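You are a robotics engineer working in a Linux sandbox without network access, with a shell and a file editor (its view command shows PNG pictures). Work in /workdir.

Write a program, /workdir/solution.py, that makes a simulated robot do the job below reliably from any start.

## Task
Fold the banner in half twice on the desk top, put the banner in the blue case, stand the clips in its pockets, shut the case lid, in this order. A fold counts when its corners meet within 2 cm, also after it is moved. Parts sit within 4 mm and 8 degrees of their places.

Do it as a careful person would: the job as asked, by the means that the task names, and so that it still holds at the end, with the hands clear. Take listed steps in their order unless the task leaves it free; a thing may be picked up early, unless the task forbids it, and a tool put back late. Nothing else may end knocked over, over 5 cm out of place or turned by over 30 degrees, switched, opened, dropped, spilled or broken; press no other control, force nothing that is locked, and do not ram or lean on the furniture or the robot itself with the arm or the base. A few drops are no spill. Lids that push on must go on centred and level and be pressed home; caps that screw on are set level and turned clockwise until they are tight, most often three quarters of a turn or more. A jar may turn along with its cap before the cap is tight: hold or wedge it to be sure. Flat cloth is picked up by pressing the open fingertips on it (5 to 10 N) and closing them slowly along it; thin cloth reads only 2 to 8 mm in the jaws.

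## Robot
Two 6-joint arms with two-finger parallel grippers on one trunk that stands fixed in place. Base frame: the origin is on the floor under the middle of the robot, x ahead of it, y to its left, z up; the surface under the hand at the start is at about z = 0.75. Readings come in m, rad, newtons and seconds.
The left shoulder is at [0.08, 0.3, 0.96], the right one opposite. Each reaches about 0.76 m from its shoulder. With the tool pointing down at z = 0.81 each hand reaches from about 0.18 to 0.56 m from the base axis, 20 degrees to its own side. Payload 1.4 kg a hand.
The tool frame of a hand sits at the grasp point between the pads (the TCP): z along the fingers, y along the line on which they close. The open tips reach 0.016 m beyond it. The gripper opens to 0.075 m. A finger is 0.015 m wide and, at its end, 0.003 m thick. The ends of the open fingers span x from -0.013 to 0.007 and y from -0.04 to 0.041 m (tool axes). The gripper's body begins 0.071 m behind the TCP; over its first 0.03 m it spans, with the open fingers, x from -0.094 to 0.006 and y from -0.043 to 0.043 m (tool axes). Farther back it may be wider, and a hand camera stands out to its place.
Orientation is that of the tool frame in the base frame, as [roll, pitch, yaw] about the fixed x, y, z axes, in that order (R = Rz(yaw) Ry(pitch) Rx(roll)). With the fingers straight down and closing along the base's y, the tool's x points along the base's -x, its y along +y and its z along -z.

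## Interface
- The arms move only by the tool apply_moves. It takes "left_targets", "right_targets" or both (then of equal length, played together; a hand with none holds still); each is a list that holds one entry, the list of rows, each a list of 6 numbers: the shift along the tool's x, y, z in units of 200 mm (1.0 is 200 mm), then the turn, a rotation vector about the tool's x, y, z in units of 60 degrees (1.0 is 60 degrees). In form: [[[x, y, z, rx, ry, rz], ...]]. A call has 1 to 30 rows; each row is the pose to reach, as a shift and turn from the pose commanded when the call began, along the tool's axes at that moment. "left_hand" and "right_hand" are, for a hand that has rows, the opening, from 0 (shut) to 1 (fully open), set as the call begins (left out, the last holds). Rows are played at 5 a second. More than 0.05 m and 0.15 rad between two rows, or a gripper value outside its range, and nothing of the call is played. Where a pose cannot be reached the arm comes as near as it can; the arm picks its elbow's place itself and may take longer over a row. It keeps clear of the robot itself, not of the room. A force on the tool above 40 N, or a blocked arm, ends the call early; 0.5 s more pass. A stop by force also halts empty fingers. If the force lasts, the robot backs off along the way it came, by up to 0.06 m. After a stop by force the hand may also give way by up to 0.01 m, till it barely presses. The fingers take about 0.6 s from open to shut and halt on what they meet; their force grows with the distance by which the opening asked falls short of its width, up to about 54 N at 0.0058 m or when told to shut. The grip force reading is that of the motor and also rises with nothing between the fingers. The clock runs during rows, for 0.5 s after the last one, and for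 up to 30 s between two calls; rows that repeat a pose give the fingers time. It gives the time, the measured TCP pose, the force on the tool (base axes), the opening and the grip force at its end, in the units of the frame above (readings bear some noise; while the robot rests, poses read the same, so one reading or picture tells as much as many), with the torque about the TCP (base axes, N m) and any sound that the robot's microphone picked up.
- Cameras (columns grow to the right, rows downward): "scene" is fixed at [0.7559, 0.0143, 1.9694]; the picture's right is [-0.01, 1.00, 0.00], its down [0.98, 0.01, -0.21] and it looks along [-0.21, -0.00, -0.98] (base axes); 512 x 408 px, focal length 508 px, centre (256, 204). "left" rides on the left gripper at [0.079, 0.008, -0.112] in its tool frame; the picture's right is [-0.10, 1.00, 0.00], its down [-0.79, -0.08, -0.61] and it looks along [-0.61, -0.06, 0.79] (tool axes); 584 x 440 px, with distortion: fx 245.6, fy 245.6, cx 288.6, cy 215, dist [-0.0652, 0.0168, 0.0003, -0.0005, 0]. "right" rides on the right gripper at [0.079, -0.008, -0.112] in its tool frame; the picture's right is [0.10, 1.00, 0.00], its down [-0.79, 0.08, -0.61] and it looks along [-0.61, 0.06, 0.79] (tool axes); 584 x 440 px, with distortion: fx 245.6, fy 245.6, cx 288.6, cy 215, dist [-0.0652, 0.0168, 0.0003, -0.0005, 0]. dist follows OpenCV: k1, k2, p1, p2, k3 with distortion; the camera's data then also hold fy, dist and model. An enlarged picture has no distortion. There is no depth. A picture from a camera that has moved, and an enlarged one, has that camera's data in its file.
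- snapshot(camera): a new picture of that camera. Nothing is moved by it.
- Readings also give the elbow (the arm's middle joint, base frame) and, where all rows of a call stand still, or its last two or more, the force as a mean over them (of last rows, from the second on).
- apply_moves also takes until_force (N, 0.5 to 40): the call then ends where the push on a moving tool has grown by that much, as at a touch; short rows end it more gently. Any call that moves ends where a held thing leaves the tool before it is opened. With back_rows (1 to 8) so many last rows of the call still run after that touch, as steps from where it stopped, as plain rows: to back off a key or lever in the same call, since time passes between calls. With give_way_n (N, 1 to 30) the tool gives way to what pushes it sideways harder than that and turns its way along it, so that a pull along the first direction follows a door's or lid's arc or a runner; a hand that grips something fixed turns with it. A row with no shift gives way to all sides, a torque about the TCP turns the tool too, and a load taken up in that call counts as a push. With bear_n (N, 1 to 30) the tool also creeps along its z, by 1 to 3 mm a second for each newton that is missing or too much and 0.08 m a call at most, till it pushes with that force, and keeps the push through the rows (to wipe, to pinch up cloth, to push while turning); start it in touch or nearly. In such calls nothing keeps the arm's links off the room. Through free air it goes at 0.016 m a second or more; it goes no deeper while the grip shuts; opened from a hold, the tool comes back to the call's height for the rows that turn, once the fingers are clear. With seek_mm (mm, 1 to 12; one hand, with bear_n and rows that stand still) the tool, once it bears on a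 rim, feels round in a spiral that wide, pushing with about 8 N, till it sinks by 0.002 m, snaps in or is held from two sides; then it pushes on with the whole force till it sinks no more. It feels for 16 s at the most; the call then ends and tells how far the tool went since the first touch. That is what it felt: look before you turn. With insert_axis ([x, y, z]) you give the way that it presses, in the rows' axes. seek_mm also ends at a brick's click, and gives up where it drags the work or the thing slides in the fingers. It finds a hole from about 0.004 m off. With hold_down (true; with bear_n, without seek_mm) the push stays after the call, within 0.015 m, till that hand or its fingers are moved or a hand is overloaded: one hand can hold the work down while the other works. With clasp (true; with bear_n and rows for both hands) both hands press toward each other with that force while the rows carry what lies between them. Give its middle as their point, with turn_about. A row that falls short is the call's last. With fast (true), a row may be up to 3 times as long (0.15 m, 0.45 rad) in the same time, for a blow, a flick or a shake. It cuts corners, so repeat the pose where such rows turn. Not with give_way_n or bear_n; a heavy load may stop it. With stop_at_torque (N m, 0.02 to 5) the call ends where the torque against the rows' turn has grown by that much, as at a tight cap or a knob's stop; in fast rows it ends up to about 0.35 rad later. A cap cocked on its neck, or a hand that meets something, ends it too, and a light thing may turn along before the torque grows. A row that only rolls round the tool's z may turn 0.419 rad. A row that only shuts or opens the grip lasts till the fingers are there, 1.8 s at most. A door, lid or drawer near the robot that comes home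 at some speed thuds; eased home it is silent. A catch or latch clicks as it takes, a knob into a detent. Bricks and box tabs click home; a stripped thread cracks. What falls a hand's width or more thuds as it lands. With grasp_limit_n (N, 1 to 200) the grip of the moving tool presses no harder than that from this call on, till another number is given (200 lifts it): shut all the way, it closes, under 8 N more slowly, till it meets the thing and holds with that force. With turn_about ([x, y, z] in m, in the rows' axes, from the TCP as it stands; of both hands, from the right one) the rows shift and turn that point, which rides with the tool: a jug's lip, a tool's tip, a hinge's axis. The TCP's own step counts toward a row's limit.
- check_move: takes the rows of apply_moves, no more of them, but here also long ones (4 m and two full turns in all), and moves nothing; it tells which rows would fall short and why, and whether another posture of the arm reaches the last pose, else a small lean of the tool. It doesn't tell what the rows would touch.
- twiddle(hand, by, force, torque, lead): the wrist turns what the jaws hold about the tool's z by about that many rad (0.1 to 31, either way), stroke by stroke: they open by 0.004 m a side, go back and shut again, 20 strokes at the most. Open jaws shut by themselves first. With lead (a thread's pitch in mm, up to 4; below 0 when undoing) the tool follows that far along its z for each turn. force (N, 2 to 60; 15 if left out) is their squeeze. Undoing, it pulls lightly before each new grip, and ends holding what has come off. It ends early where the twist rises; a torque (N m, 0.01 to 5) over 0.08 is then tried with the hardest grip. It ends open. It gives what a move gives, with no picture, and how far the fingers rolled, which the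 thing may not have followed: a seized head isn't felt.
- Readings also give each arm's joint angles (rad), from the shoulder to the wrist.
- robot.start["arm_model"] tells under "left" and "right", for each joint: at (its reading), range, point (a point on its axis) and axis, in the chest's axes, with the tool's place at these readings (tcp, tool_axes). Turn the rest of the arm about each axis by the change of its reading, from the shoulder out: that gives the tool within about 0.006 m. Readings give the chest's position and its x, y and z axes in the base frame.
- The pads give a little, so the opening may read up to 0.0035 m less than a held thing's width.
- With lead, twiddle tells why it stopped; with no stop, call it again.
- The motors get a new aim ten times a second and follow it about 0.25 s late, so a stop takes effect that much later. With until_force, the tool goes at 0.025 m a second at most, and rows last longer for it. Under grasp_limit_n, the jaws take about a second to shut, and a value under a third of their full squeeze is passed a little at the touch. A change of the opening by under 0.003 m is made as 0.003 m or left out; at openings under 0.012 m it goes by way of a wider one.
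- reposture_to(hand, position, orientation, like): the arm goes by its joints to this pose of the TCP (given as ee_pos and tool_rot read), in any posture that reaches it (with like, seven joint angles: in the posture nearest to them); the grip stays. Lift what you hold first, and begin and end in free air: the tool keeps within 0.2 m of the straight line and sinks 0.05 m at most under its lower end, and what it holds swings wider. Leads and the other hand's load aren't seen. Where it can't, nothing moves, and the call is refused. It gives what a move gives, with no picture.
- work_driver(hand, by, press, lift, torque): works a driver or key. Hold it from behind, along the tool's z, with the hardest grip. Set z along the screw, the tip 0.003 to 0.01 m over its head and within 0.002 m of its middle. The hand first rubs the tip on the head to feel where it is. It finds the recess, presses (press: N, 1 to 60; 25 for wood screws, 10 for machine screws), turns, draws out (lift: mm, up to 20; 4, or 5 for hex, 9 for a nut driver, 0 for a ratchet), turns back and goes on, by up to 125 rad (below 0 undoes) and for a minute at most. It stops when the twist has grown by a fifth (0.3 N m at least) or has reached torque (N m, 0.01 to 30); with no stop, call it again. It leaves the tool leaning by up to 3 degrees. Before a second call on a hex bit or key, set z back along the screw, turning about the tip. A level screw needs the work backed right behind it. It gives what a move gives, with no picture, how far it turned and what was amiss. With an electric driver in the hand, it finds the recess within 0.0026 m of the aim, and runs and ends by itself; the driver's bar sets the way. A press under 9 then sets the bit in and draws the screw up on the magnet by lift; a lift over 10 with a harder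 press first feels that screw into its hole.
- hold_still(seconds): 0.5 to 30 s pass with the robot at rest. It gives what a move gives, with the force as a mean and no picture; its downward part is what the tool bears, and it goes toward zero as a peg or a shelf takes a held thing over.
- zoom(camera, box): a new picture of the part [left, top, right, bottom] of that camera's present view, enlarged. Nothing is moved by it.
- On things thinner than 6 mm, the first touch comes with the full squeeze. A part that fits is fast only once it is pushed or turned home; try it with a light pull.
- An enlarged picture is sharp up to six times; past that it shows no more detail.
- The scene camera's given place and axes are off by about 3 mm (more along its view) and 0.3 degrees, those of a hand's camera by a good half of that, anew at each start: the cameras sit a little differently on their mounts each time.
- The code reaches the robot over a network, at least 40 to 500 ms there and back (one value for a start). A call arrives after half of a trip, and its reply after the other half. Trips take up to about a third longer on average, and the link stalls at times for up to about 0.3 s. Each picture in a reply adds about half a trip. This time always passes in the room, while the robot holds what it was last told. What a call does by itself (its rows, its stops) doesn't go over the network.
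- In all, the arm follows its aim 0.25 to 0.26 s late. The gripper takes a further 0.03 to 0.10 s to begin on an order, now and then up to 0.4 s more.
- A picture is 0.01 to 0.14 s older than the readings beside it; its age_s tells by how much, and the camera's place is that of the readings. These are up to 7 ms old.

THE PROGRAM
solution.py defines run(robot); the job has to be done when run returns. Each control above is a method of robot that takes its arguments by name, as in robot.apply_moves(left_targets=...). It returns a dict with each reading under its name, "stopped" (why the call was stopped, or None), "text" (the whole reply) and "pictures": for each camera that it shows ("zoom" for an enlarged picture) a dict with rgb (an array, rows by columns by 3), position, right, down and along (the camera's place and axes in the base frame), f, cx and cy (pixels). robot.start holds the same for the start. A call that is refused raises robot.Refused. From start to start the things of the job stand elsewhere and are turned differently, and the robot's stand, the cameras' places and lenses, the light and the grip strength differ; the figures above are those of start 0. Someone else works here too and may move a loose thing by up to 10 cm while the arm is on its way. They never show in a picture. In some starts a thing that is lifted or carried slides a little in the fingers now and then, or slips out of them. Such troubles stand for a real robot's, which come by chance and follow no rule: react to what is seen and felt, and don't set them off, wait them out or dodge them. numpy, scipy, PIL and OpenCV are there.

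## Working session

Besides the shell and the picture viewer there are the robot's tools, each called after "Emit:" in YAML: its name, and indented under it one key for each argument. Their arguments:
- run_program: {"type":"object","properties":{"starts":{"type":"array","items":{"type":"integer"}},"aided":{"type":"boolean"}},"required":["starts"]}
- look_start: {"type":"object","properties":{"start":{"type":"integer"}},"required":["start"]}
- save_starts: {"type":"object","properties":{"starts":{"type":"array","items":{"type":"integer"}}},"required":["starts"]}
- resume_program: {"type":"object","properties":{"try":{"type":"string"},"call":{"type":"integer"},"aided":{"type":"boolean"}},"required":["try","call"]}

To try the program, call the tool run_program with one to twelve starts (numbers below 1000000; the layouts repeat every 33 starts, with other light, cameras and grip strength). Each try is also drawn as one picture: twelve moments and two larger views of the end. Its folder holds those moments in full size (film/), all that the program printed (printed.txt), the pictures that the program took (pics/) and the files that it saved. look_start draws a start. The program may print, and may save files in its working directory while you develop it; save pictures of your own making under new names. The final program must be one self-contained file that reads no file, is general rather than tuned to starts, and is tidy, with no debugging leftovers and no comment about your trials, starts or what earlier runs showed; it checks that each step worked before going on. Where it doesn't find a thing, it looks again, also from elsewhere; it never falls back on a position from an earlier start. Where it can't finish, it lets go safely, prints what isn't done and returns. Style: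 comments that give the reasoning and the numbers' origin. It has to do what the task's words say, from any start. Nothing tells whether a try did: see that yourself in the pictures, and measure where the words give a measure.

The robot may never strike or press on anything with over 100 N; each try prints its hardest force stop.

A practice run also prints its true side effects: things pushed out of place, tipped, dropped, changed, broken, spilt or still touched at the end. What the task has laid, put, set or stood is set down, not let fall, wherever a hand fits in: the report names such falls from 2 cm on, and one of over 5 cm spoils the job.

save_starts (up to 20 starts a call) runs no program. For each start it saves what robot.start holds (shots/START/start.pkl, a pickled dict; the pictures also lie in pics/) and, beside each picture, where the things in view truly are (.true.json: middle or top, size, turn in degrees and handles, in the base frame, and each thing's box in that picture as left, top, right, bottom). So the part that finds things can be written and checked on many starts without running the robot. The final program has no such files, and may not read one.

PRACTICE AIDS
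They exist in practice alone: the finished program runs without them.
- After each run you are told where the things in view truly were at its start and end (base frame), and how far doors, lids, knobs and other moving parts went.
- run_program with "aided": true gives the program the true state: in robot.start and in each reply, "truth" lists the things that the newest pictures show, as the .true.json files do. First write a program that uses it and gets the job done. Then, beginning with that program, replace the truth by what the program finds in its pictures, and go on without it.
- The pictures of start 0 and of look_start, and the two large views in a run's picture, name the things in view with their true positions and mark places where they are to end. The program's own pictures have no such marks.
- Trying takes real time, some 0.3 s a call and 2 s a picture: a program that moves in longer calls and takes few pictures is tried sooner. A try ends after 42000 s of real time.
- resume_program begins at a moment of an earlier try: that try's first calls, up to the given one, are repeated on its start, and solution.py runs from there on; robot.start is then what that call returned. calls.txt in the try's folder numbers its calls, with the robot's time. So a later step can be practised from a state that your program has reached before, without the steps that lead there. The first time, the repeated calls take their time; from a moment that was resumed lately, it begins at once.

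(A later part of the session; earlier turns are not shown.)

```bash
cd /workdir; ls; ls src dev; wc -l src/*.py
```

```text
__pycache__
dev
old
pics
runs
shots
solution.py
src
src_v1
src_v10
src_v11
src_v12
src_v2
src_v3
src_v4
src_v5
src_v6
src_v7
src_v8
src_v9
start0
v
dev:
am.py
b.sh
base0.py
c1.py
c2.py
c3.py
c4.py
c5.py
c6.py
cm.py
cm2.py
cm3.py
colstat.py
dbg.py
e1.py
e10.py
e11.py
e12.py
e13.py
e14.py
e15.py
e16.py
e17.py
e18.py
e19.py
e2.py
e20.py
e21.py
e22.py
e23.py
e24.py
e25.tpl
e26.py
e27.tpl
e28.py
e3.py
e4.py
e5.py
e6.py
e7.py
e8.py
e9.py
evar.py
feas1.py
feas2.py
heaps.py
hp.py
k1.py
k10.py
k11.py
k12.py
k13.py
k2.py
k3.py
k4.py
k5.py
k6.py
k7.py
k8.py
k9.py
kfit.py
last.sh
lib.py
mock.py
p.sh
pics.sh
plans.py
poseerr.py
pp.py
ps.py
q1.py
q2.py
r.sh
sheet.py
shots.py
t1.py
t10.py
t11.py
t12.py
t2.py
t3.py
t4.py
t5.py
t6.py
t7.py
t8.py
t9.py
tv.py
v.sh
views.py
views.sh

src:
10_motion.py
20_pictures.py
25_fitting.py
27_models.py
30_bannerview.py
35_clipview.py
40_eyes.py
45_calibration.py
48_crew.py
50_cloth.py
55_spread.py
60_fold.py
65_stow.py
70_clips.py
80_lid.py
90_run.py
   411 src/10_motion.py
   109 src/20_pictures.py
   132 src/25_fitting.py
    72 src/27_models.py
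   172 src/30_bannerview.py
    89 src/35_clipview.py
   170 src/40_eyes.py
   122 src/45_calibration.py
    98 src/48_crew.py
   307 src/50_cloth.py
   261 src/55_spread.py
   269 src/60_fold.py
    97 src/65_stow.py
   267 src/70_clips.py
   106 src/80_lid.py
    31 src/90_run.py
  2713 total
```

```bash
cd /workdir; cat dev/mock.py; cat dev/e26.py; cat dev/b.sh; cat dev/dbg.py
```

```text
"""kinematic mock: python3 dev/mock.py START  (runs solution.py)"""
import sys,os,pickle,json,time
os.environ["OMP_NUM_THREADS"]=os.environ["OPENBLAS_NUM_THREADS"]="1"
os.makedirs('/tmp/mock',exist_ok=True)
exec(open('/workdir/solution.py').read())
np.set_printoptions(precision=3,suppress=True,linewidth=200)
class Mock:
    class Refused(Exception): pass
    def __init__(s,n,clipsonly=False):
        s.start=pickle.load(open(f'/workdir/shots/{n}/start.pkl','rb'))
        T=json.load(open(f'/workdir/shots/{n}/pics/000_scene.true.json'))['things']; s.start['truth']=T
        l=[x for x in T if x['name']=='case lid'][0]; s.case=Case(l['pivot'][0]-.131,l['pivot'][1],0)
        s.clips=[[np.array([*x['centre'][:2],.75]),yawed(np.radians(x['yaw']))] for x in T if 'clip' in x['name']]
        s.cmd={h:(np.array(s.start[h+'_ee_pos']),Rotation.from_euler('xyz',s.start[h+'_tool_rot']).as_matrix()) for h in HANDS}
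        s.q={h:joints_for(h,*s.cmd[h])[0] for h in HANDS}; s.gap={h:.075 for h in HANDS}; s.held={}; s.t=0
        s.cam={}
        for h in HANDS:
            p=s.start['pictures'][h]; o,R=s.cmd[h]; s.cam[h]=(R.T@(np.array(p['position'])-o),[R.T@np.array(p[k]) for k in('right','down','along')])
        s.o=s.case.place+[-.175,0]; s.stage=0; s.minclear=1
        s.polys=[[(.12,.47),(.18,.48),(.25,.53),(.33,.5),(.33,.38),(.2,.4),(.17,.45)],[(.12,.24),(.17,.3),(.15,.5),(.07,.5),(.06,.32)],
                 [(.26,.2),(.26,.68),(.03,.53),(.08,.44),(.03,.36)],[(.04,.19),(.3,.22),(.3,.56),(.04,.59)],[(.04,.19),(.34,.19),(.34,.59),(.04,.59)],[(.04,.19),(.19,.19),(.19,.59),(.04,.59)],[(.04,.19),(.19,.19),(.19,.39),(.04,.39)],[(.13,-.1),(.28,-.1),(.28,.1),(.13,.1)]]
    def lp(s,P): return np.array([s.lane.point(*p) for p in P])
    def stripes(s):
        return []
    def poly(s):
        if s.stage==0: return np.array(s.polys[0])+s.o
        if s.stage==1: return pose_for(s.holder,s.q[s.holder])[0][:2]+SIDE[s.holder]*np.array([(0,-.36),(.06,-.26),(.04,-.12),(-.04,-.12),(-.06,-.26)])
        if s.stage==2: return s.lp([(.24,-.25),(.24,.25),(0,.085),(.06,0),(0,-.085)])
        if s.stage==3: return s.lp([(0,-.209),(.255,-.209),(.255,.209),(0,.209)])
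        if s.stage==4: return s.lp([(0,-.21),(.147,-.21),(.147,.21),(0,.21)])
        if s.stage==5: return s.lp([(0,-.074),(.205,-.074),(.205,.074),(0,.074)])
        return np.array([(.131,-.1),(.281,-.1),(.281,.1),(.131,.1)])+s.o
    def state(s):
        r=dict(time=round(s.t,1),stopped=None,text='',pictures={})
        for h in HANDS:
            p,R=pose_for(h,s.q[h]); r.update({h+'_ee_pos':p.tolist(),h+'_tool_rot':Rotation.from_matrix(R).as_euler('xyz').tolist(),h+'_finger_gap':s.gap[h],h+'_force':[0,0,0],h+'_joint angles':[0]*7,h+'_elbow':arm_spheres(h,(p,R))[0][0].tolist()})
        return r
    def reposture_to(s,hand,position,orientation,like=None):
        s.cmd[hand]=(np.array(position),Rotation.from_euler('xyz',orientation).as_matrix()); s.q[hand]=joints_for(hand,*s.cmd[hand])[0]; s.t+=1; return s.state()
    def hold_still(s,seconds): s.t+=seconds; return s.state()
    def apply_moves(s,**k):
        n=0; track={}
        for h in HANDS:
            p,R=pose_for(h,s.q[h])
            if h+'_hand' in k and k[h+'_hand']*.075>0.001 and h not in s.held: s.gap[h]=k[h+'_hand']*.075
            if h+'_hand' in k:
                assert h+'_targets' in k
                g=k[h+'_hand']*.075
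                if g==0 and s.gap[h]>0.001 and h not in s.held:
                    near=[c for c in s.clips if norm(c[0]+[0,0,.025]-p)<.03]
                    if near: c=near[0]; s.held[h]=(c,R.T@(c[0]-p),R.T@c[1]); s.gap[h]=.024
                    elif p[2]<.79: s.held[h]='cloth'; s.gap[h]=.003; s.stage+= s.stage in(0,5)
                    elif norm(p-s.case.on_lid(.27))<.02: s.held[h]='lid'; s.gap[h]=.06
                    else: s.gap[h]=0
                elif g>0:
                    s.held.pop(h,None)
                    s.gap[h]=g
            if h+'_targets' in k:
                rows=np.array(k[h+'_targets'][0]); assert 1<=len(rows)<=30 and n in(0,len(rows)); n=len(rows); o,A=s.cmd[h]; last=(o,A)
                for r in rows:
                    pose=(o+A@r[:3]*.2,A@turn(r[3:]*np.pi/3))
                    if stride(last,pose)>(.15 if k.get('fast') else .05): raise s.Refused('row too long')
                    last=pose; q=joints_for(h,*pose)[0]; s.q[h]=np.clip(s.q[h],q-JOINT_DRAG/.8,q+JOINT_DRAG/.8); now=pose_for(h,s.q[h])
                    if s.held.get(h)=='lid': v=s.case.local(now[0])-HINGE; s.case.lid=np.arctan2(v[2],-v[0]); s.case.lid*=s.case.lid>.15
                    c=s.case.clearance(h,now,False)
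                    if c<0.01 and s.held.get(h)!='lid' and s.case.lid>1: log('MOCK near lid',h,round(c,3),now[0].round(3))
                    low=arm_spheres(h,now); z=(low[0][:,2]-low[1])[[5,6,7,8,9,14,15]].min()
                    if z<.75: log('MOCK low',h,round(z,3))
                    bb=np.linalg.norm(np.maximum(np.abs(low[0]-[0,0,.45])-[.163,.44,.4],0),axis=1)-low[1]
                    if bb.min()<0.005: log('MOCK beam',h,round(bb.min(),3),bb.argmin())
                    track.setdefault(h,[]).append(now)
                s.cmd[h]=last
                if isinstance(s.held.get(h),tuple): c,dp,dR=s.held[h]; p,R=pose_for(h,s.q[h]); c[0],c[1]=p+R@dp,R@dR; c[0][2]=max(c[0][2],.754 if norm(p[:2]-s.case.place)<.16 else .75)
        D=[between_arms({h:track[h][i] if h in track else pose_for(h,s.q[h]) for h in HANDS}) for i in range(n)]
        if min(D)<0.005: log('MOCK arms near',round(min(D),3),np.argmin(D),n)
        s.t+=.2*n+.7; return s.state()
    def render(s,pic,shape):
        pic=dict(pic,rgb=np.zeros(shape+(3,),np.uint8)); c=Camera(pic)
        px=np.stack(np.meshgrid(np.arange(shape[1]),np.arange(shape[0])),-1).reshape(-1,2); rays=c.rays(px)
        rgb=np.tile([150.,135,110],(len(px),1)); depth=np.full(len(px),np.inf)
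        cs=s.case.solid()
        if s.stage>=6: k=np.flatnonzero((cs.paints==1)&(abs(cs.halves[:,1]-POCKET_HALF[1])<1e-4)); cs.middles[k,2]-=.0075
        parts=[(cs,[(150,150,160),(50,95,190)])]+[(CLIP.placed(*k),[0,(210,110,45)]) for k in s.clips]
        parts.append((Solid.of([([-.28,-.025,-.002],[-.258,.025,.002],1)],.01).placed(s.case.point(HINGE),turn([0,s.case.lid,0])),[0,(210,110,45)]))
        for so,col in parts:
            P=c.pixels(so.edges()[0]); m=((px>P.min(0)-9)&(px<P.max(0)+9)).all(1); i=np.flatnonzero(m)
            if len(i)==0: continue
            pa,d=so.trace(c.position,rays[i]); hit=d<depth[i]
            for v in (0,1): rgb[i[hit&(pa==v)]]=col[v]
            depth[i[hit]]=d[hit]
        m=np.zeros(shape,np.uint8); P=s.poly(); P=np.vstack([np.linspace(a,b,9) for a,b in zip(P,np.roll(P,-1,0))]); cv2.fillPoly(m,[(c.pixels([at(p,.003) for p in P])*8).round().astype(np.int32)],1,shift=3)
        rgb[(m.ravel()>0)&((depth==np.inf)|(s.stage>=6))]=(85,50,140)
        for P in s.stripes():
            m=np.zeros(shape,np.uint8); P=s.lp(P); P=np.vstack([np.linspace(a,b,9) for a,b in zip(P,np.roll(P,-1,0))]); cv2.fillPoly(m,[(c.pixels([at(p,.003) for p in P])*8).round().astype(np.int32)],1,shift=3)
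            rgb[(m.ravel()>0)&(depth==np.inf)]=(170,160,190)
        pic['rgb']=cv2.GaussianBlur(rgb.reshape(shape+(3,)),(0,0),.7).astype(np.uint8); return pic
    def reply(s,k,pic):
        s.t+=.2; P=s.poly()
        return dict(time=round(s.t,1),pictures={k:pic},stopped=None,text='',truth=[dict(name='banner',own_corners=[at(p,0.004).round(3).tolist() for p in (P[[0,0,3,3]] if s.stage==4 else P[[0]*4] if s.stage>=5 else P[[0,2,7,9]] if len(P)==10 else P[:4])],lies_open=0,top_z=0)]+[dict(name='clip',centre=c[0].round(4).tolist(),yaw=round(np.degrees(bearing(c[1][:,0]))),tilt=0) for c in s.clips])
    def snapshot(s,camera):
        pic=dict(s.start['pictures'][camera])
        if camera!='scene':
            p,R=pose_for(camera,s.q[camera]); o,ax=s.cam[camera]; pic.update(position=p+R@o,right=R@ax[0],down=R@ax[1],along=R@ax[2])
        return s.reply(camera,s.render(pic,pic['rgb'].shape[:2]))
    def zoom(s,camera,box):
        p=dict(s.start['pictures']['scene']); k=min(512/(box[2]-box[0]),408/(box[3]-box[1]))
        p['f']*=k; p['cx']=(p['cx']-box[0])*k; p['cy']=(p['cy']-box[1])*k
        if 'fy' in p: p['fy']*=k
        return s.reply('zoom',s.render(p,(int(k*(box[3]-box[1])),int(k*(box[2]-box[0])))))
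_sp=ClothHands.span; ClothHands.span=lambda s:min(_sp(s),(0.39 if M.tails<2 else 0.475) if M.stage<2 else 0.38)
_ly=Spreader.lay; _tt=Spreader.take_tail; _bl=Folder.best_lane; _rl=Folder.release
def ly(s,grasp,k):
    r=_ly(s,grasp,k)
    if r: M.lane=r; M.stage=min(M.stage+1,3); log('MOCK stage',M.stage,'lane',mm(M.lane.origin-M.o),round(M.lane.slant,2))
    return r
def tt(s,h): M.holder=h; M.tails+=1; return _tt(s,h)
def bl(s,*k): r=_bl(s,*k); M.next=r[0] or M.next; return r
def rl(s,ways,opening=0.06):
    _rl(s,ways,opening)
    if opening==0.04 and M.folding and (len(ways)==2 or M.stage==4 and 'right' in M.held): M.lane=M.next; M.stage+=1
Spreader.lay=ly; Spreader.take_tail=tt; Folder.best_lane=bl; Folder.release=rl; _fo=Folder.fold_once; Folder.fold_once=lambda s,k:setattr(M,'folding',1) or _fo(s,k); Mock.tails=Mock.passes=Mock.folding=0; Mock.holder='left'
n=int(sys.argv[1]); os.makedirs(f'/tmp/mock/{n}',exist_ok=True); os.chdir(f'/tmp/mock/{n}'); os.system('rm -f log.txt view*')
M=Mock(n); M.lane=Lane(M.o+[.04,.44],0.0); M.stage=int(sys.argv[2]) if len(sys.argv)>2 else 0
cv2.setNumThreads(1)
if os.environ.get('CLOTH'): M.clips=[]; ClipHands.stand_clips=ClipHands.clear_lane=LidHand.shut_lid=lambda s:None
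run(M); sys.stdout.write(open('log.txt').read() if os.path.exists('log.txt') else '')
def main(robot):
    CAP[0]=800
    _job(robot)
#!/bin/bash
cd /workdir; cat src/*.py dev/dbg.py dev/$1.py > solution.py; python3 -m py_compile solution.py && echo built
_job=run
import time as _time, pickle as _pickle
_T0=_time.time()
_A=[None]
def log(*x):
    t=_A[0].state['time'] if _A[0] else 0
    with open('log.txt','a') as f: print(f"[{t}|{_time.time()-_T0:.0f}]",*x,file=f)
def thing(r,name): return [t for t in r.get('truth',[]) if t['name']==name]
def show(a,tag,hands=HANDS):
    _A[0]=a
    for h in hands:
        p,R=a.pose(h)
        log(tag,h[0],p.round(3),'err',np.round((p-a.aim[h][0])*1000).astype(int),np.round(np.degrees(turn_between(a.aim[h][1],R))).astype(int),'F',a.state[h+'_force'],'gap',a.gap(h),(a.state['stopped'] or '')[:90])
def mm(v): return str(np.round(np.asarray(v)*1000).astype(int).tolist()).replace(' ','')
def corners(r):
    t=thing(r,'banner')
    return np.array(t[0]['own_corners']) if t else None
def ban(r,tag=''):
    t=thing(r,'banner')
    if t:
        C=np.array(t[0]['own_corners'])
        log('  ban',tag,mm(C-[0,0,.75]),t[0].get('lies_open'),mm(t[0]['top_z']-.75),mm([norm(C[i]-C[(i+1)%4]) for i in range(4)])); return C
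def hung(s,tag,hand='left'):
    s.eyes.robot.snapshot(camera='scene'); C=corners(s.eyes.robot.last)
    if C is not None and tag in('single','taut'): log('  ',tag,[mm(np.linalg.norm(C-fingertips(s.arms.pose(h)),axis=1)/10) for h in ([hand] if tag=='single' else HANDS)])
    elif C is not None: log('  ',tag,mm((C-s.arms.pose(hand)[0])/10),mm([norm(C[i]-C[(i+1)%4]) for i in range(4)]))
def proj0(c,p):
    d=np.array(p)-c['position']; z=d@c['along']
    return np.array([c['cx']+c['f']*(d@c['right'])/z,c['cy']+c['f']*(d@c['down'])/z])
def zoom_at(robot,c,p,half):
    u=proj0(c,p); r=half*c['f']/((np.array(p)-c['position'])@c['along'])
    box=[max(0,int(u[0]-r)),max(0,int(u[1]-r)),min(512,int(u[0]+r)),min(408,int(u[1]+r))]
    return robot.zoom(camera='scene',box=box)
def lean(hand,p,yaw=None,tmin=0.0,room=0.2):
    o=outward(hand,p)
    for t in np.arange(tmin,1.5,0.05):
        R=tool(o if yaw is None else yaw,t,o)
        if joint_room(hand,np.array(p),R)>room: return np.array(p),R
    log('unreachable',hand,p); return np.array(p),tool(o if yaw is None else yaw,0.6,o)
import re as _re
CAP=[400]
class TimeUp(BaseException): pass
class Spy:
    "keeps the truth of the last picture"
    def __init__(s,r): s.r=r; s.start=r.start; s.last=r.start; s.Refused=r.Refused; s.n=0; s.t=0; s.ex=''
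    def __getattr__(s,k):
        f=getattr(s.r,k)
        def g(*a,**kw):
            out=f(*a,**kw); s.n+=1
            s.t=out.get('time',getattr(s,'t',0))
            if out.get('pictures'): s.last=out
            for t in out.get('truth') or []:
                if t['name']=='blue case':
                    c=np.array([*t['centre'][:2],t['yaw']*.002]); o=vars(s).setdefault('c0',c)
                    if norm(c-o)>.004: s.c0=c; log('CASE MOVED',mm(c[:2]-o[:2]),round((c[2]-o[2])/.002))
            if out.get('stopped'): log('STOP',out['stopped'].split(';')[0].replace('stopped in ','').replace('the force on the tool passed its limit at','FORCE')[:70],*([] if 'left the tool' in out['stopped'] else [(out[h+'_ee_pos'],out[h+'_force'],np.round(out[h+'_joint angles'],2).tolist(),len(kw.get(h+'_targets',[[]])[0]),np.round(kw.get(h+'_targets',[[[0]]])[0][-1],2).tolist()) for h in HANDS if h+' hand' in out['stopped']]))
            if k not in('snapshot','zoom'):
                ex=[l for l in out.get('text','').splitlines() if l.strip() and not _re.match(r'(time|left_|right_|chest|stopped)',l) and 'stopped in row' not in l and 'joints allow' not in l and 'stops so far' not in l]
                if ex and ' '.join(ex)!=getattr(s,'ex',''): s.ex=' '.join(ex); log('TEXT',s.n,s.ex[:330])
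            if s.t>CAP[0]: raise TimeUp()
            return out
        return g
def run(robot):
    import traceback
    try: main(Spy(robot))
    except TimeUp: log('TIME UP')
    except Exception: log(traceback.format_exc()[-900:])
_N=[0]
def save_view(v,label=''):
    im=np.ascontiguousarray(v.camera.sample(v.camera.rgb,v.chart.points)[...,::-1])
    px=lambda p:tuple(int(round(x)) for x in ((p-v.chart.low)/v.chart.cell)[::-1])
    if v.found:
        for p in v.line[::3]: cv2.circle(im,px(p),0,(0,255,0),-1)
        for t in v.tips:
            col=(0,255,255)
            for e in t.edges: cv2.line(im,px(t.place),px(t.place+e*0.02),col,1)
            cv2.putText(im,f'{np.degrees(t.angle):.0f}',px(t.place-0.016*t.inward),0,0.6,col,2)
    cv2.putText(im,label+f' A={v.area:.3f}',(3,im.shape[0]-8),0,0.7,(255,255,255),2)
    _N[0]+=1; cv2.imwrite(f'view{_N[0]:02d}.jpg',im)
CK={}
def checkpoint(tag,a,e,extra=None):
    A={k:v for k,v in vars(a).items() if k!='robot'}; A['state']={k:v for k,v in a.state.items() if k not in('pictures','truth')}
    E={k:v for k,v in vars(e).items() if k not in('robot','arms','overview','case','first_case')}
    ov=dict(vars(e.overview)); ov['rgb']=e.overview.rgb.shape
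    _pickle.dump(dict(n=a.robot.n,A=A,E=E,ov=ov,case=vars(e.case),first=vars(e.first_case),extra=extra,t=a.robot.t),open(f'ck_{tag}.pkl','wb'))
    log('checkpoint',tag,a.robot.n)
def restore(robot):
    import base64
    cks=[_pickle.loads(base64.b64decode(v)) for v in CK.values()]
    c=min(cks,key=lambda c:abs(c['t']-robot.start['time'])); log('restored',c['n'],c['t'],robot.start['time'])
    def mk(cls,d): o=cls.__new__(cls); vars(o).update(d); return o
    a=mk(Arms,c['A']); a.robot=robot; e=mk(Eyes,c['E']); e.robot,e.arms=robot,a
    e.overview=mk(Camera,c['ov']); e.overview.rgb=np.zeros(c['ov']['rgb'],np.uint8); e.case=mk(Case,c['case']); e.first_case=mk(Case,c['first'])
    robot.n=c['n']; _A[0]=a; robot.extra=c['extra']
    return a,e
def begin(robot):
    if CK and robot.start.get('time',1)>0: return restore(robot)
    a=Arms(robot); _A[0]=a; e=Eyes(robot,a)
    a.follow({k:[(a.aim[k][0]+[0,0,0.04],a.aim[k][1]),PARKED[k]] for k in HANDS},speed=0.4)
    Crew(a,e).locate_case(); calibrate(e); checkpoint('cal',a,e)
    return a,e
def start_no():
    import os,re
    return os.getcwd()
def which(robot):
    "layout number from the truth"
    b=thing(robot.start,'banner')[0]['own_corners'][0]
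    return min(LAYOUTS,key=lambda k:norm(np.array(LAYOUTS[k])-b))
def tclips(robot): log('  true',[(t['centre'],t['yaw'],t['tilt']) for t in robot.last.get('truth',[]) if 'clip' in t['name'] or t['name']=='blue case'])
LAYOUTS={0: [0.41, 0.13, 0.774], 1: [0.371, 0.095, 0.752], 2: [0.264, 0.204, 0.766], 3: [0.355, 0.111, 0.76], 4: [0.384, 0.037, 0.776], 5: [0.43, -0.028, 0.779], 6: [0.461, 0.215, 0.751], 7: [0.455, 0.172, 0.764], 8: [0.339, 0.218, 0.768], 9: [0.455, 0.103, 0.768], 10: [0.451, 0.269, 0.766], 11: [0.374, 0.198, 0.764], 12: [0.416, 0.285, 0.763], 13: [0.463, 0.358, 0.768], 14: [0.434, 0.213, 0.751], 15: [0.409, 0.361, 0.765], 16: [0.43, -0.039, 0.76], 17: [0.359, 0.042, 0.765], 18: [0.434, 0.183, 0.754], 19: [0.412, 0.157, 0.77], 20: [0.351, 0.272, 0.754], 21: [0.394, 0.184, 0.766], 22: [0.449, 0.252, 0.764], 23: [0.359, 0.181, 0.765], 24: [0.354, 0.311, 0.776], 25: [0.341, 0.253, 0.765], 26: [0.44, 0.336, 0.768], 27: [0.438, 0.376, 0.759], 28: [0.355, 0.179, 0.762], 29: [0.404, -0.034, 0.76], 30: [0.4, 0.203, 0.773], 31: [0.424, 0.162, 0.751], 32: [0.388, 0.235, 0.758]}
def dbg_view(v,s): save_view(v); ban(s.eyes.robot.last)
def dbg_hung(s,*a): hung(s,*a)
_V={}
def dbg_near(v,hand): _V[hand]=v
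def dbg_corner(ex,c,hand):
    v=_V[hand]
    log('  corner',hand[0],'exp',mm(ex.place),'got',c and (mm(c.place-ex.place),mm(c.missing)))
    im=np.ascontiguousarray(v.camera.sample(v.camera.rgb,v.chart.points)[...,::-1])
    px=lambda p:tuple(int(round(x)) for x in ((p-v.chart.low)/v.chart.cell)[::-1])
    if v.found:
        for p in v.line[v.seen][::3]: cv2.circle(im,px(p),0,(0,255,0),-1)
    cv2.circle(im,px(ex.place),2,(255,255,0),-1)
    if c: cv2.circle(im,px(c.place),2,(0,0,255),-1)
    _N[0]+=1; cv2.imwrite(f'corner{_N[0]:02d}.jpg',im)
def dbg_pinch(s,ps,tag):
    a=s.arms
    for p in ps:
        q,R=a.pose(p.hand); t=fingertips((q,R))-fingertips(p.pose(0))
        p.note=(getattr(p,'note','') if tag!='press' else '')+f" {tag} {1000*t[:2]@p.closing:.0f},{1000*t[:2]@across(p.closing):.0f},{1000*t[2]:.0f}"
        if tag=='up': log('pinch',p.hand[0],mm(p.tip.place),f'ang {np.degrees(p.tip.angle):.0f} yaw {np.degrees(p.yaw):.0f} tilt {p.tilt:.1f} askew {np.degrees(np.arccos(min(1,p.closing@p.tip.inward))):.0f}',p.note,'gap',a.gap(p.hand))
        if tag=='up': s.eyes.robot.snapshot(camera=p.hand)
def inlane(C,lane): return mm([[*lane.local(c[:2]-lane.origin),c[2]-.75] for c in C])
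def dbg_release(s,tag,lane,places):
    a=s.arms
    if tag in('down','open','pinched'):
        for h in HANDS:
            if stride(a.aim[h],PARKED[h])>.01: s.eyes.robot.snapshot(camera=h)
    C=corners(s.eyes.robot.last)
    if tag=='down': log('  tips',[(inlane([fingertips(a.pose(h))],lane),places and mm(lane.local(fingertips(a.pose(h))[:2]-places[h])),round(np.degrees(yaw_of(a.pose(h)[1])-lane.slant)),round(float(np.arccos(-a.pose(h)[1][2,2])),2)) for h in HANDS])
    if C is not None: log('  ',tag,inlane(C,lane))
def truth_now(s):
    s.eyes.robot.snapshot(camera='scene'); return corners(s.eyes.robot.last)
def dbg_halves(s,tag,lane):
    C=truth_now(s)
    if C is None: return
    m=(fingertips(s.arms.pose('left'))+fingertips(s.arms.pose('right')))/2
    log('  ',tag,mm([[*lane.local((c-m)[:2]),(c-m)[2]] for c in C]),'span',mm(s.span()))
def dbg_single(s,hand,lane):
    C=truth_now(s); s.eyes.robot.snapshot(camera=hand)
    if C is None: return
    m=fingertips(s.arms.pose(hand)); log('   hung1',mm([[*lane.local((c-m)[:2]),(c-m)[2]] for c in C]),'gap',s.arms.gap(hand))
def dbg_fold(s,n,lane):
    C=corners(s.eyes.robot.last)
    if C is None: return True
    if n==1:
        i=np.argsort(C[:,:2]@lane.left); e=[]
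        for k in (i[2:],i[:2]):
            k=k[np.argsort(C[k,2])]; e.append(C[k[1]]-C[k[0]])
        worst=max(map(norm,e)); log('FOLD1 true',mm(worst),'top-bottom l,r',[mm([*lane.local(x[:2]),x[2]]) for x in e],inlane(C,lane))
    else:
        worst=max(norm(p-q) for p in C for q in C); log('FOLD%d true'%n,mm(worst),inlane(C,lane))
    checkpoint(f'fold{n}',s.arms,s.eyes,(lane.origin,lane.slant))
    s.worst=worst
    if n<3:
        save_view(lane.view,f"{s.arms.state['time']:.0f} F{n} {1000*worst:.0f}")
        for k in ([0,1] if n==1 else [int(lane.near[1].place[0]<lane.near[0].place[0])]): shot2(s.eyes,lane.near[k],f'{s.arms.state["time"]:.0f} F{n} {1000*worst:.0f}')
    return worst<(.06 if n==1 else .09)
def dbg_pocket(s,pocket):
    T=s.eyes.robot.last.get('truth',[]); c=[t for t in T if t['name']=='blue case']
    cl=[t for t in T if 'clip' in t['name']]
    if cl:
        q=s.arms.pose('right')[0]; t=min(cl,key=lambda t:norm(np.array(t['centre'])-q))
        o=np.array(c[0]['centre'][:2]) if c else s.case.place
        log('    true',mm(np.array(t['centre'])-[o[0]+POCKET_X,o[1]+pocket,.769]),t['yaw'],t['tilt'],c and (c[0]['centre'][:2],c[0]['yaw']),'F',s.arms.state['right_force'])
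def dbg_steps(s,pocket,steps):
    if not getattr(s,'stepwise',False): yield steps; return
    for part in (steps[:2],steps[2:3],steps[3:4],steps[4:]):
        yield part
        if part[-1] is not steps[-1]: s.eyes.robot.snapshot(camera='right'); dbg_pocket(s,pocket)
def dbg_lid(s,tag,shift):
    s.eyes.robot.snapshot(camera='right'); a=s.arms
    log('lid',tag,'shift',mm(shift),'err',mm(a.pose('right')[0]-a.aim['right'][0]),'gap',a.gap('right'),a.state['right_force'],[(t['name'],t.get('now'),t.get('centre')) for t in s.eyes.robot.last.get('truth',[]) if t['name'] in('case lid','blue case')])
def dbg_seated(s,pocket):
    cam=s.eyes.from_hand('right'); case=s.eyes.case_from('right',cam); dbg_pocket(s,pocket)
    if case: seated_in(cam,*case,pocket)
_K=[0]
def shot(e,hand,p,r,tag):
    "zoomed picture round p with the true corners drawn in"
    robot=e.robot
    if hand=='scene':
        cam=e.scene(box_corners(np.array(p)-[r,r,0],np.array(p)+[r,r,0.01]))
    else:
        a=e.arms; c0=e.from_hand(hand); u=np.clip(c0.pixels(np.array(p)),r,[584-r,440-r])
        cam=Camera(robot.zoom(camera=hand,box=[int(u[0]-r),int(u[1]-r),int(u[0]+r),int(u[1]+r)])['pictures']['zoom'])
        (ra,rx),(pt,ax)=a.reading(hand),a.pose(hand)
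        cam=cam.moved(np.append(pt-ra,turn_between(rx,ax)),ra); cam=cam.moved((e.mount_error[hand].reshape(2,3)@ax.T).ravel(),pt)
    im=np.clip(cam.rgb[...,::-1]*1.4,0,255).astype(np.uint8).copy(); C=ban(robot.last,tag)
    for c in ([] if C is None else C):
        u,v=(tuple(int(x) for x in np.clip(cam.pixels(q),-999,1999)) for q in (c,at(c,0))); cv2.circle(im,u,3,(0,0,255),-1); cv2.line(im,u,v,(0,255,0),1)
    cv2.putText(im,tag,(3,22),0,.7,(0,255,255),2); _K[0]+=1; cv2.imwrite(f'shot{_K[0]:02d}.jpg',im); return C
def shot2(e,t,tag):
    global log
    keep,log=log,lambda *x:None
    try: shot(e,'scene',at(t.place+0.025*t.inward,0),0.06,tag)
    finally: log=keep
def dbg_view(v,s): save_view(v,f"{s.arms.state['time']:.0f}")
def dbg_sheet(s,sheet):
    C=corners(s.eyes.robot.last)
    if C is None or sheet.view.area<.06: return
    i=np.argsort(C[:,:2]@sheet.ahead); out=[]
    for k in (i[:2],i[2:]):
        for j in k[np.argsort(-C[k,:2]@sheet.left)]: out.append(f'{j}:'+mm([*sheet.local(C[j,:2]-sheet.origin),C[j,2]-.75]))
    log('  TRUE',' '.join(out))
def dbg_enough(s,sheet,turns): return turns>=getattr(s,'enough',9) and s.is_open(sheet)
def dbg_keel(s,tag,strip):
    o=strip.point(0.1); cam=s.eyes.scene(box_corners(at(o,0)-[.17,.25,0],at(o,0)+[.17,.25,.01])); C=corners(s.eyes.robot.last)
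    _K[0]+=1; im=np.clip(cam.rgb[...,::-1]*1.3,0,255).astype(np.uint8).copy(); cv2.putText(im,tag,(3,22),0,.7,(0,255,255),2); cv2.imwrite(f'shot{_K[0]:02d}.jpg',im)
    if C is not None: log('  keel',tag,inlane(C,strip),[s.arms.gap(h) for h in HANDS])
def dbg_hover(s,hand):
    s.eyes.robot.snapshot(camera=hand)

def dbg_fold(s,n,lane,*size):
    if not lane: log('FOLD%d not laid'%n); return
    C=corners(s.eyes.robot.last); worst=-.001; neat=size and lane.is_neat(*size)
    if C is not None and n==1:
        i=np.argsort(C[:,:2]@lane.left); e=[]
        for k in (i[2:],i[:2]):
            k=k[np.argsort(C[k,2])]; e.append(C[k[1]]-C[k[0]])
        worst=max(map(norm,e)); log('FOLD1 true',mm(worst),neat,'top-bottom l,r',[mm([*lane.local(x[:2]),x[2]]) for x in e],inlane(C,lane))
    elif C is not None:
        worst=max(norm(p-q) for p in C for q in C); log('FOLD%d true'%n,mm(worst),neat,inlane(C,lane))
    checkpoint(f'fold{n}_{s.arms.robot.n}',s.arms,s.eyes,(lane.origin,lane.slant))
    if n<3: save_view(lane.view,f"{s.arms.state['time']:.0f} F{n} {1000*worst:.0f}")

def dbg_print(p): return [round(float(p.view.printed(p,(a,a+.04),(-.06,.06))),2) for a in (0,.04,.08,.12,.16)]
_ai=Arms.__init__
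def _ai2(s,r): _A[0]=None; _ai(s,r); _A[0]=s
Arms.__init__=_ai2
_f1=Folder.fold_once
def _f2(s,k): checkpoint(f'flat_{s.arms.robot.n}',s.arms,s.eyes); return _f1(s,k)
Folder.fold_once=_f2
_sc=ClipHands.stand_clips
def _sc2(s): checkpoint('stowed',s.arms,s.eyes); _sc(s); checkpoint('clips',s.arms,s.eyes)
ClipHands.stand_clips=_sc2


def dbg_slide(s,ps):
    for p in ps:
        if p.scoop and len(ps)==1 and p.tip.angle>3:
            t=fingertips(s.arms.pose(p.hand))-fingertips(p.pose(0)); p.note+=f" {1000*(t[:2]@p.closing+s.arms.gap(p.hand)/2-p.opening/2):.0f}"
def dbg_spread(s,tag,lane):
    C=corners(s.eyes.robot.last)
    if C is not None: log('  ',tag,mm(max(norm(p-q) for p in C for q in C)),inlane(C,lane))

_tr=Folder.take_ridge
def _tr2(s,k):
    r=_tr(s,k); dbg_keel(s,k.hand,k.ridge); return r
Folder.take_ridge=_tr2

def dbg_stowed(s):
    c=s.case; shot(s.eyes,'scene',c.point([-.03,.085,.006]),.05,'stowed')
```

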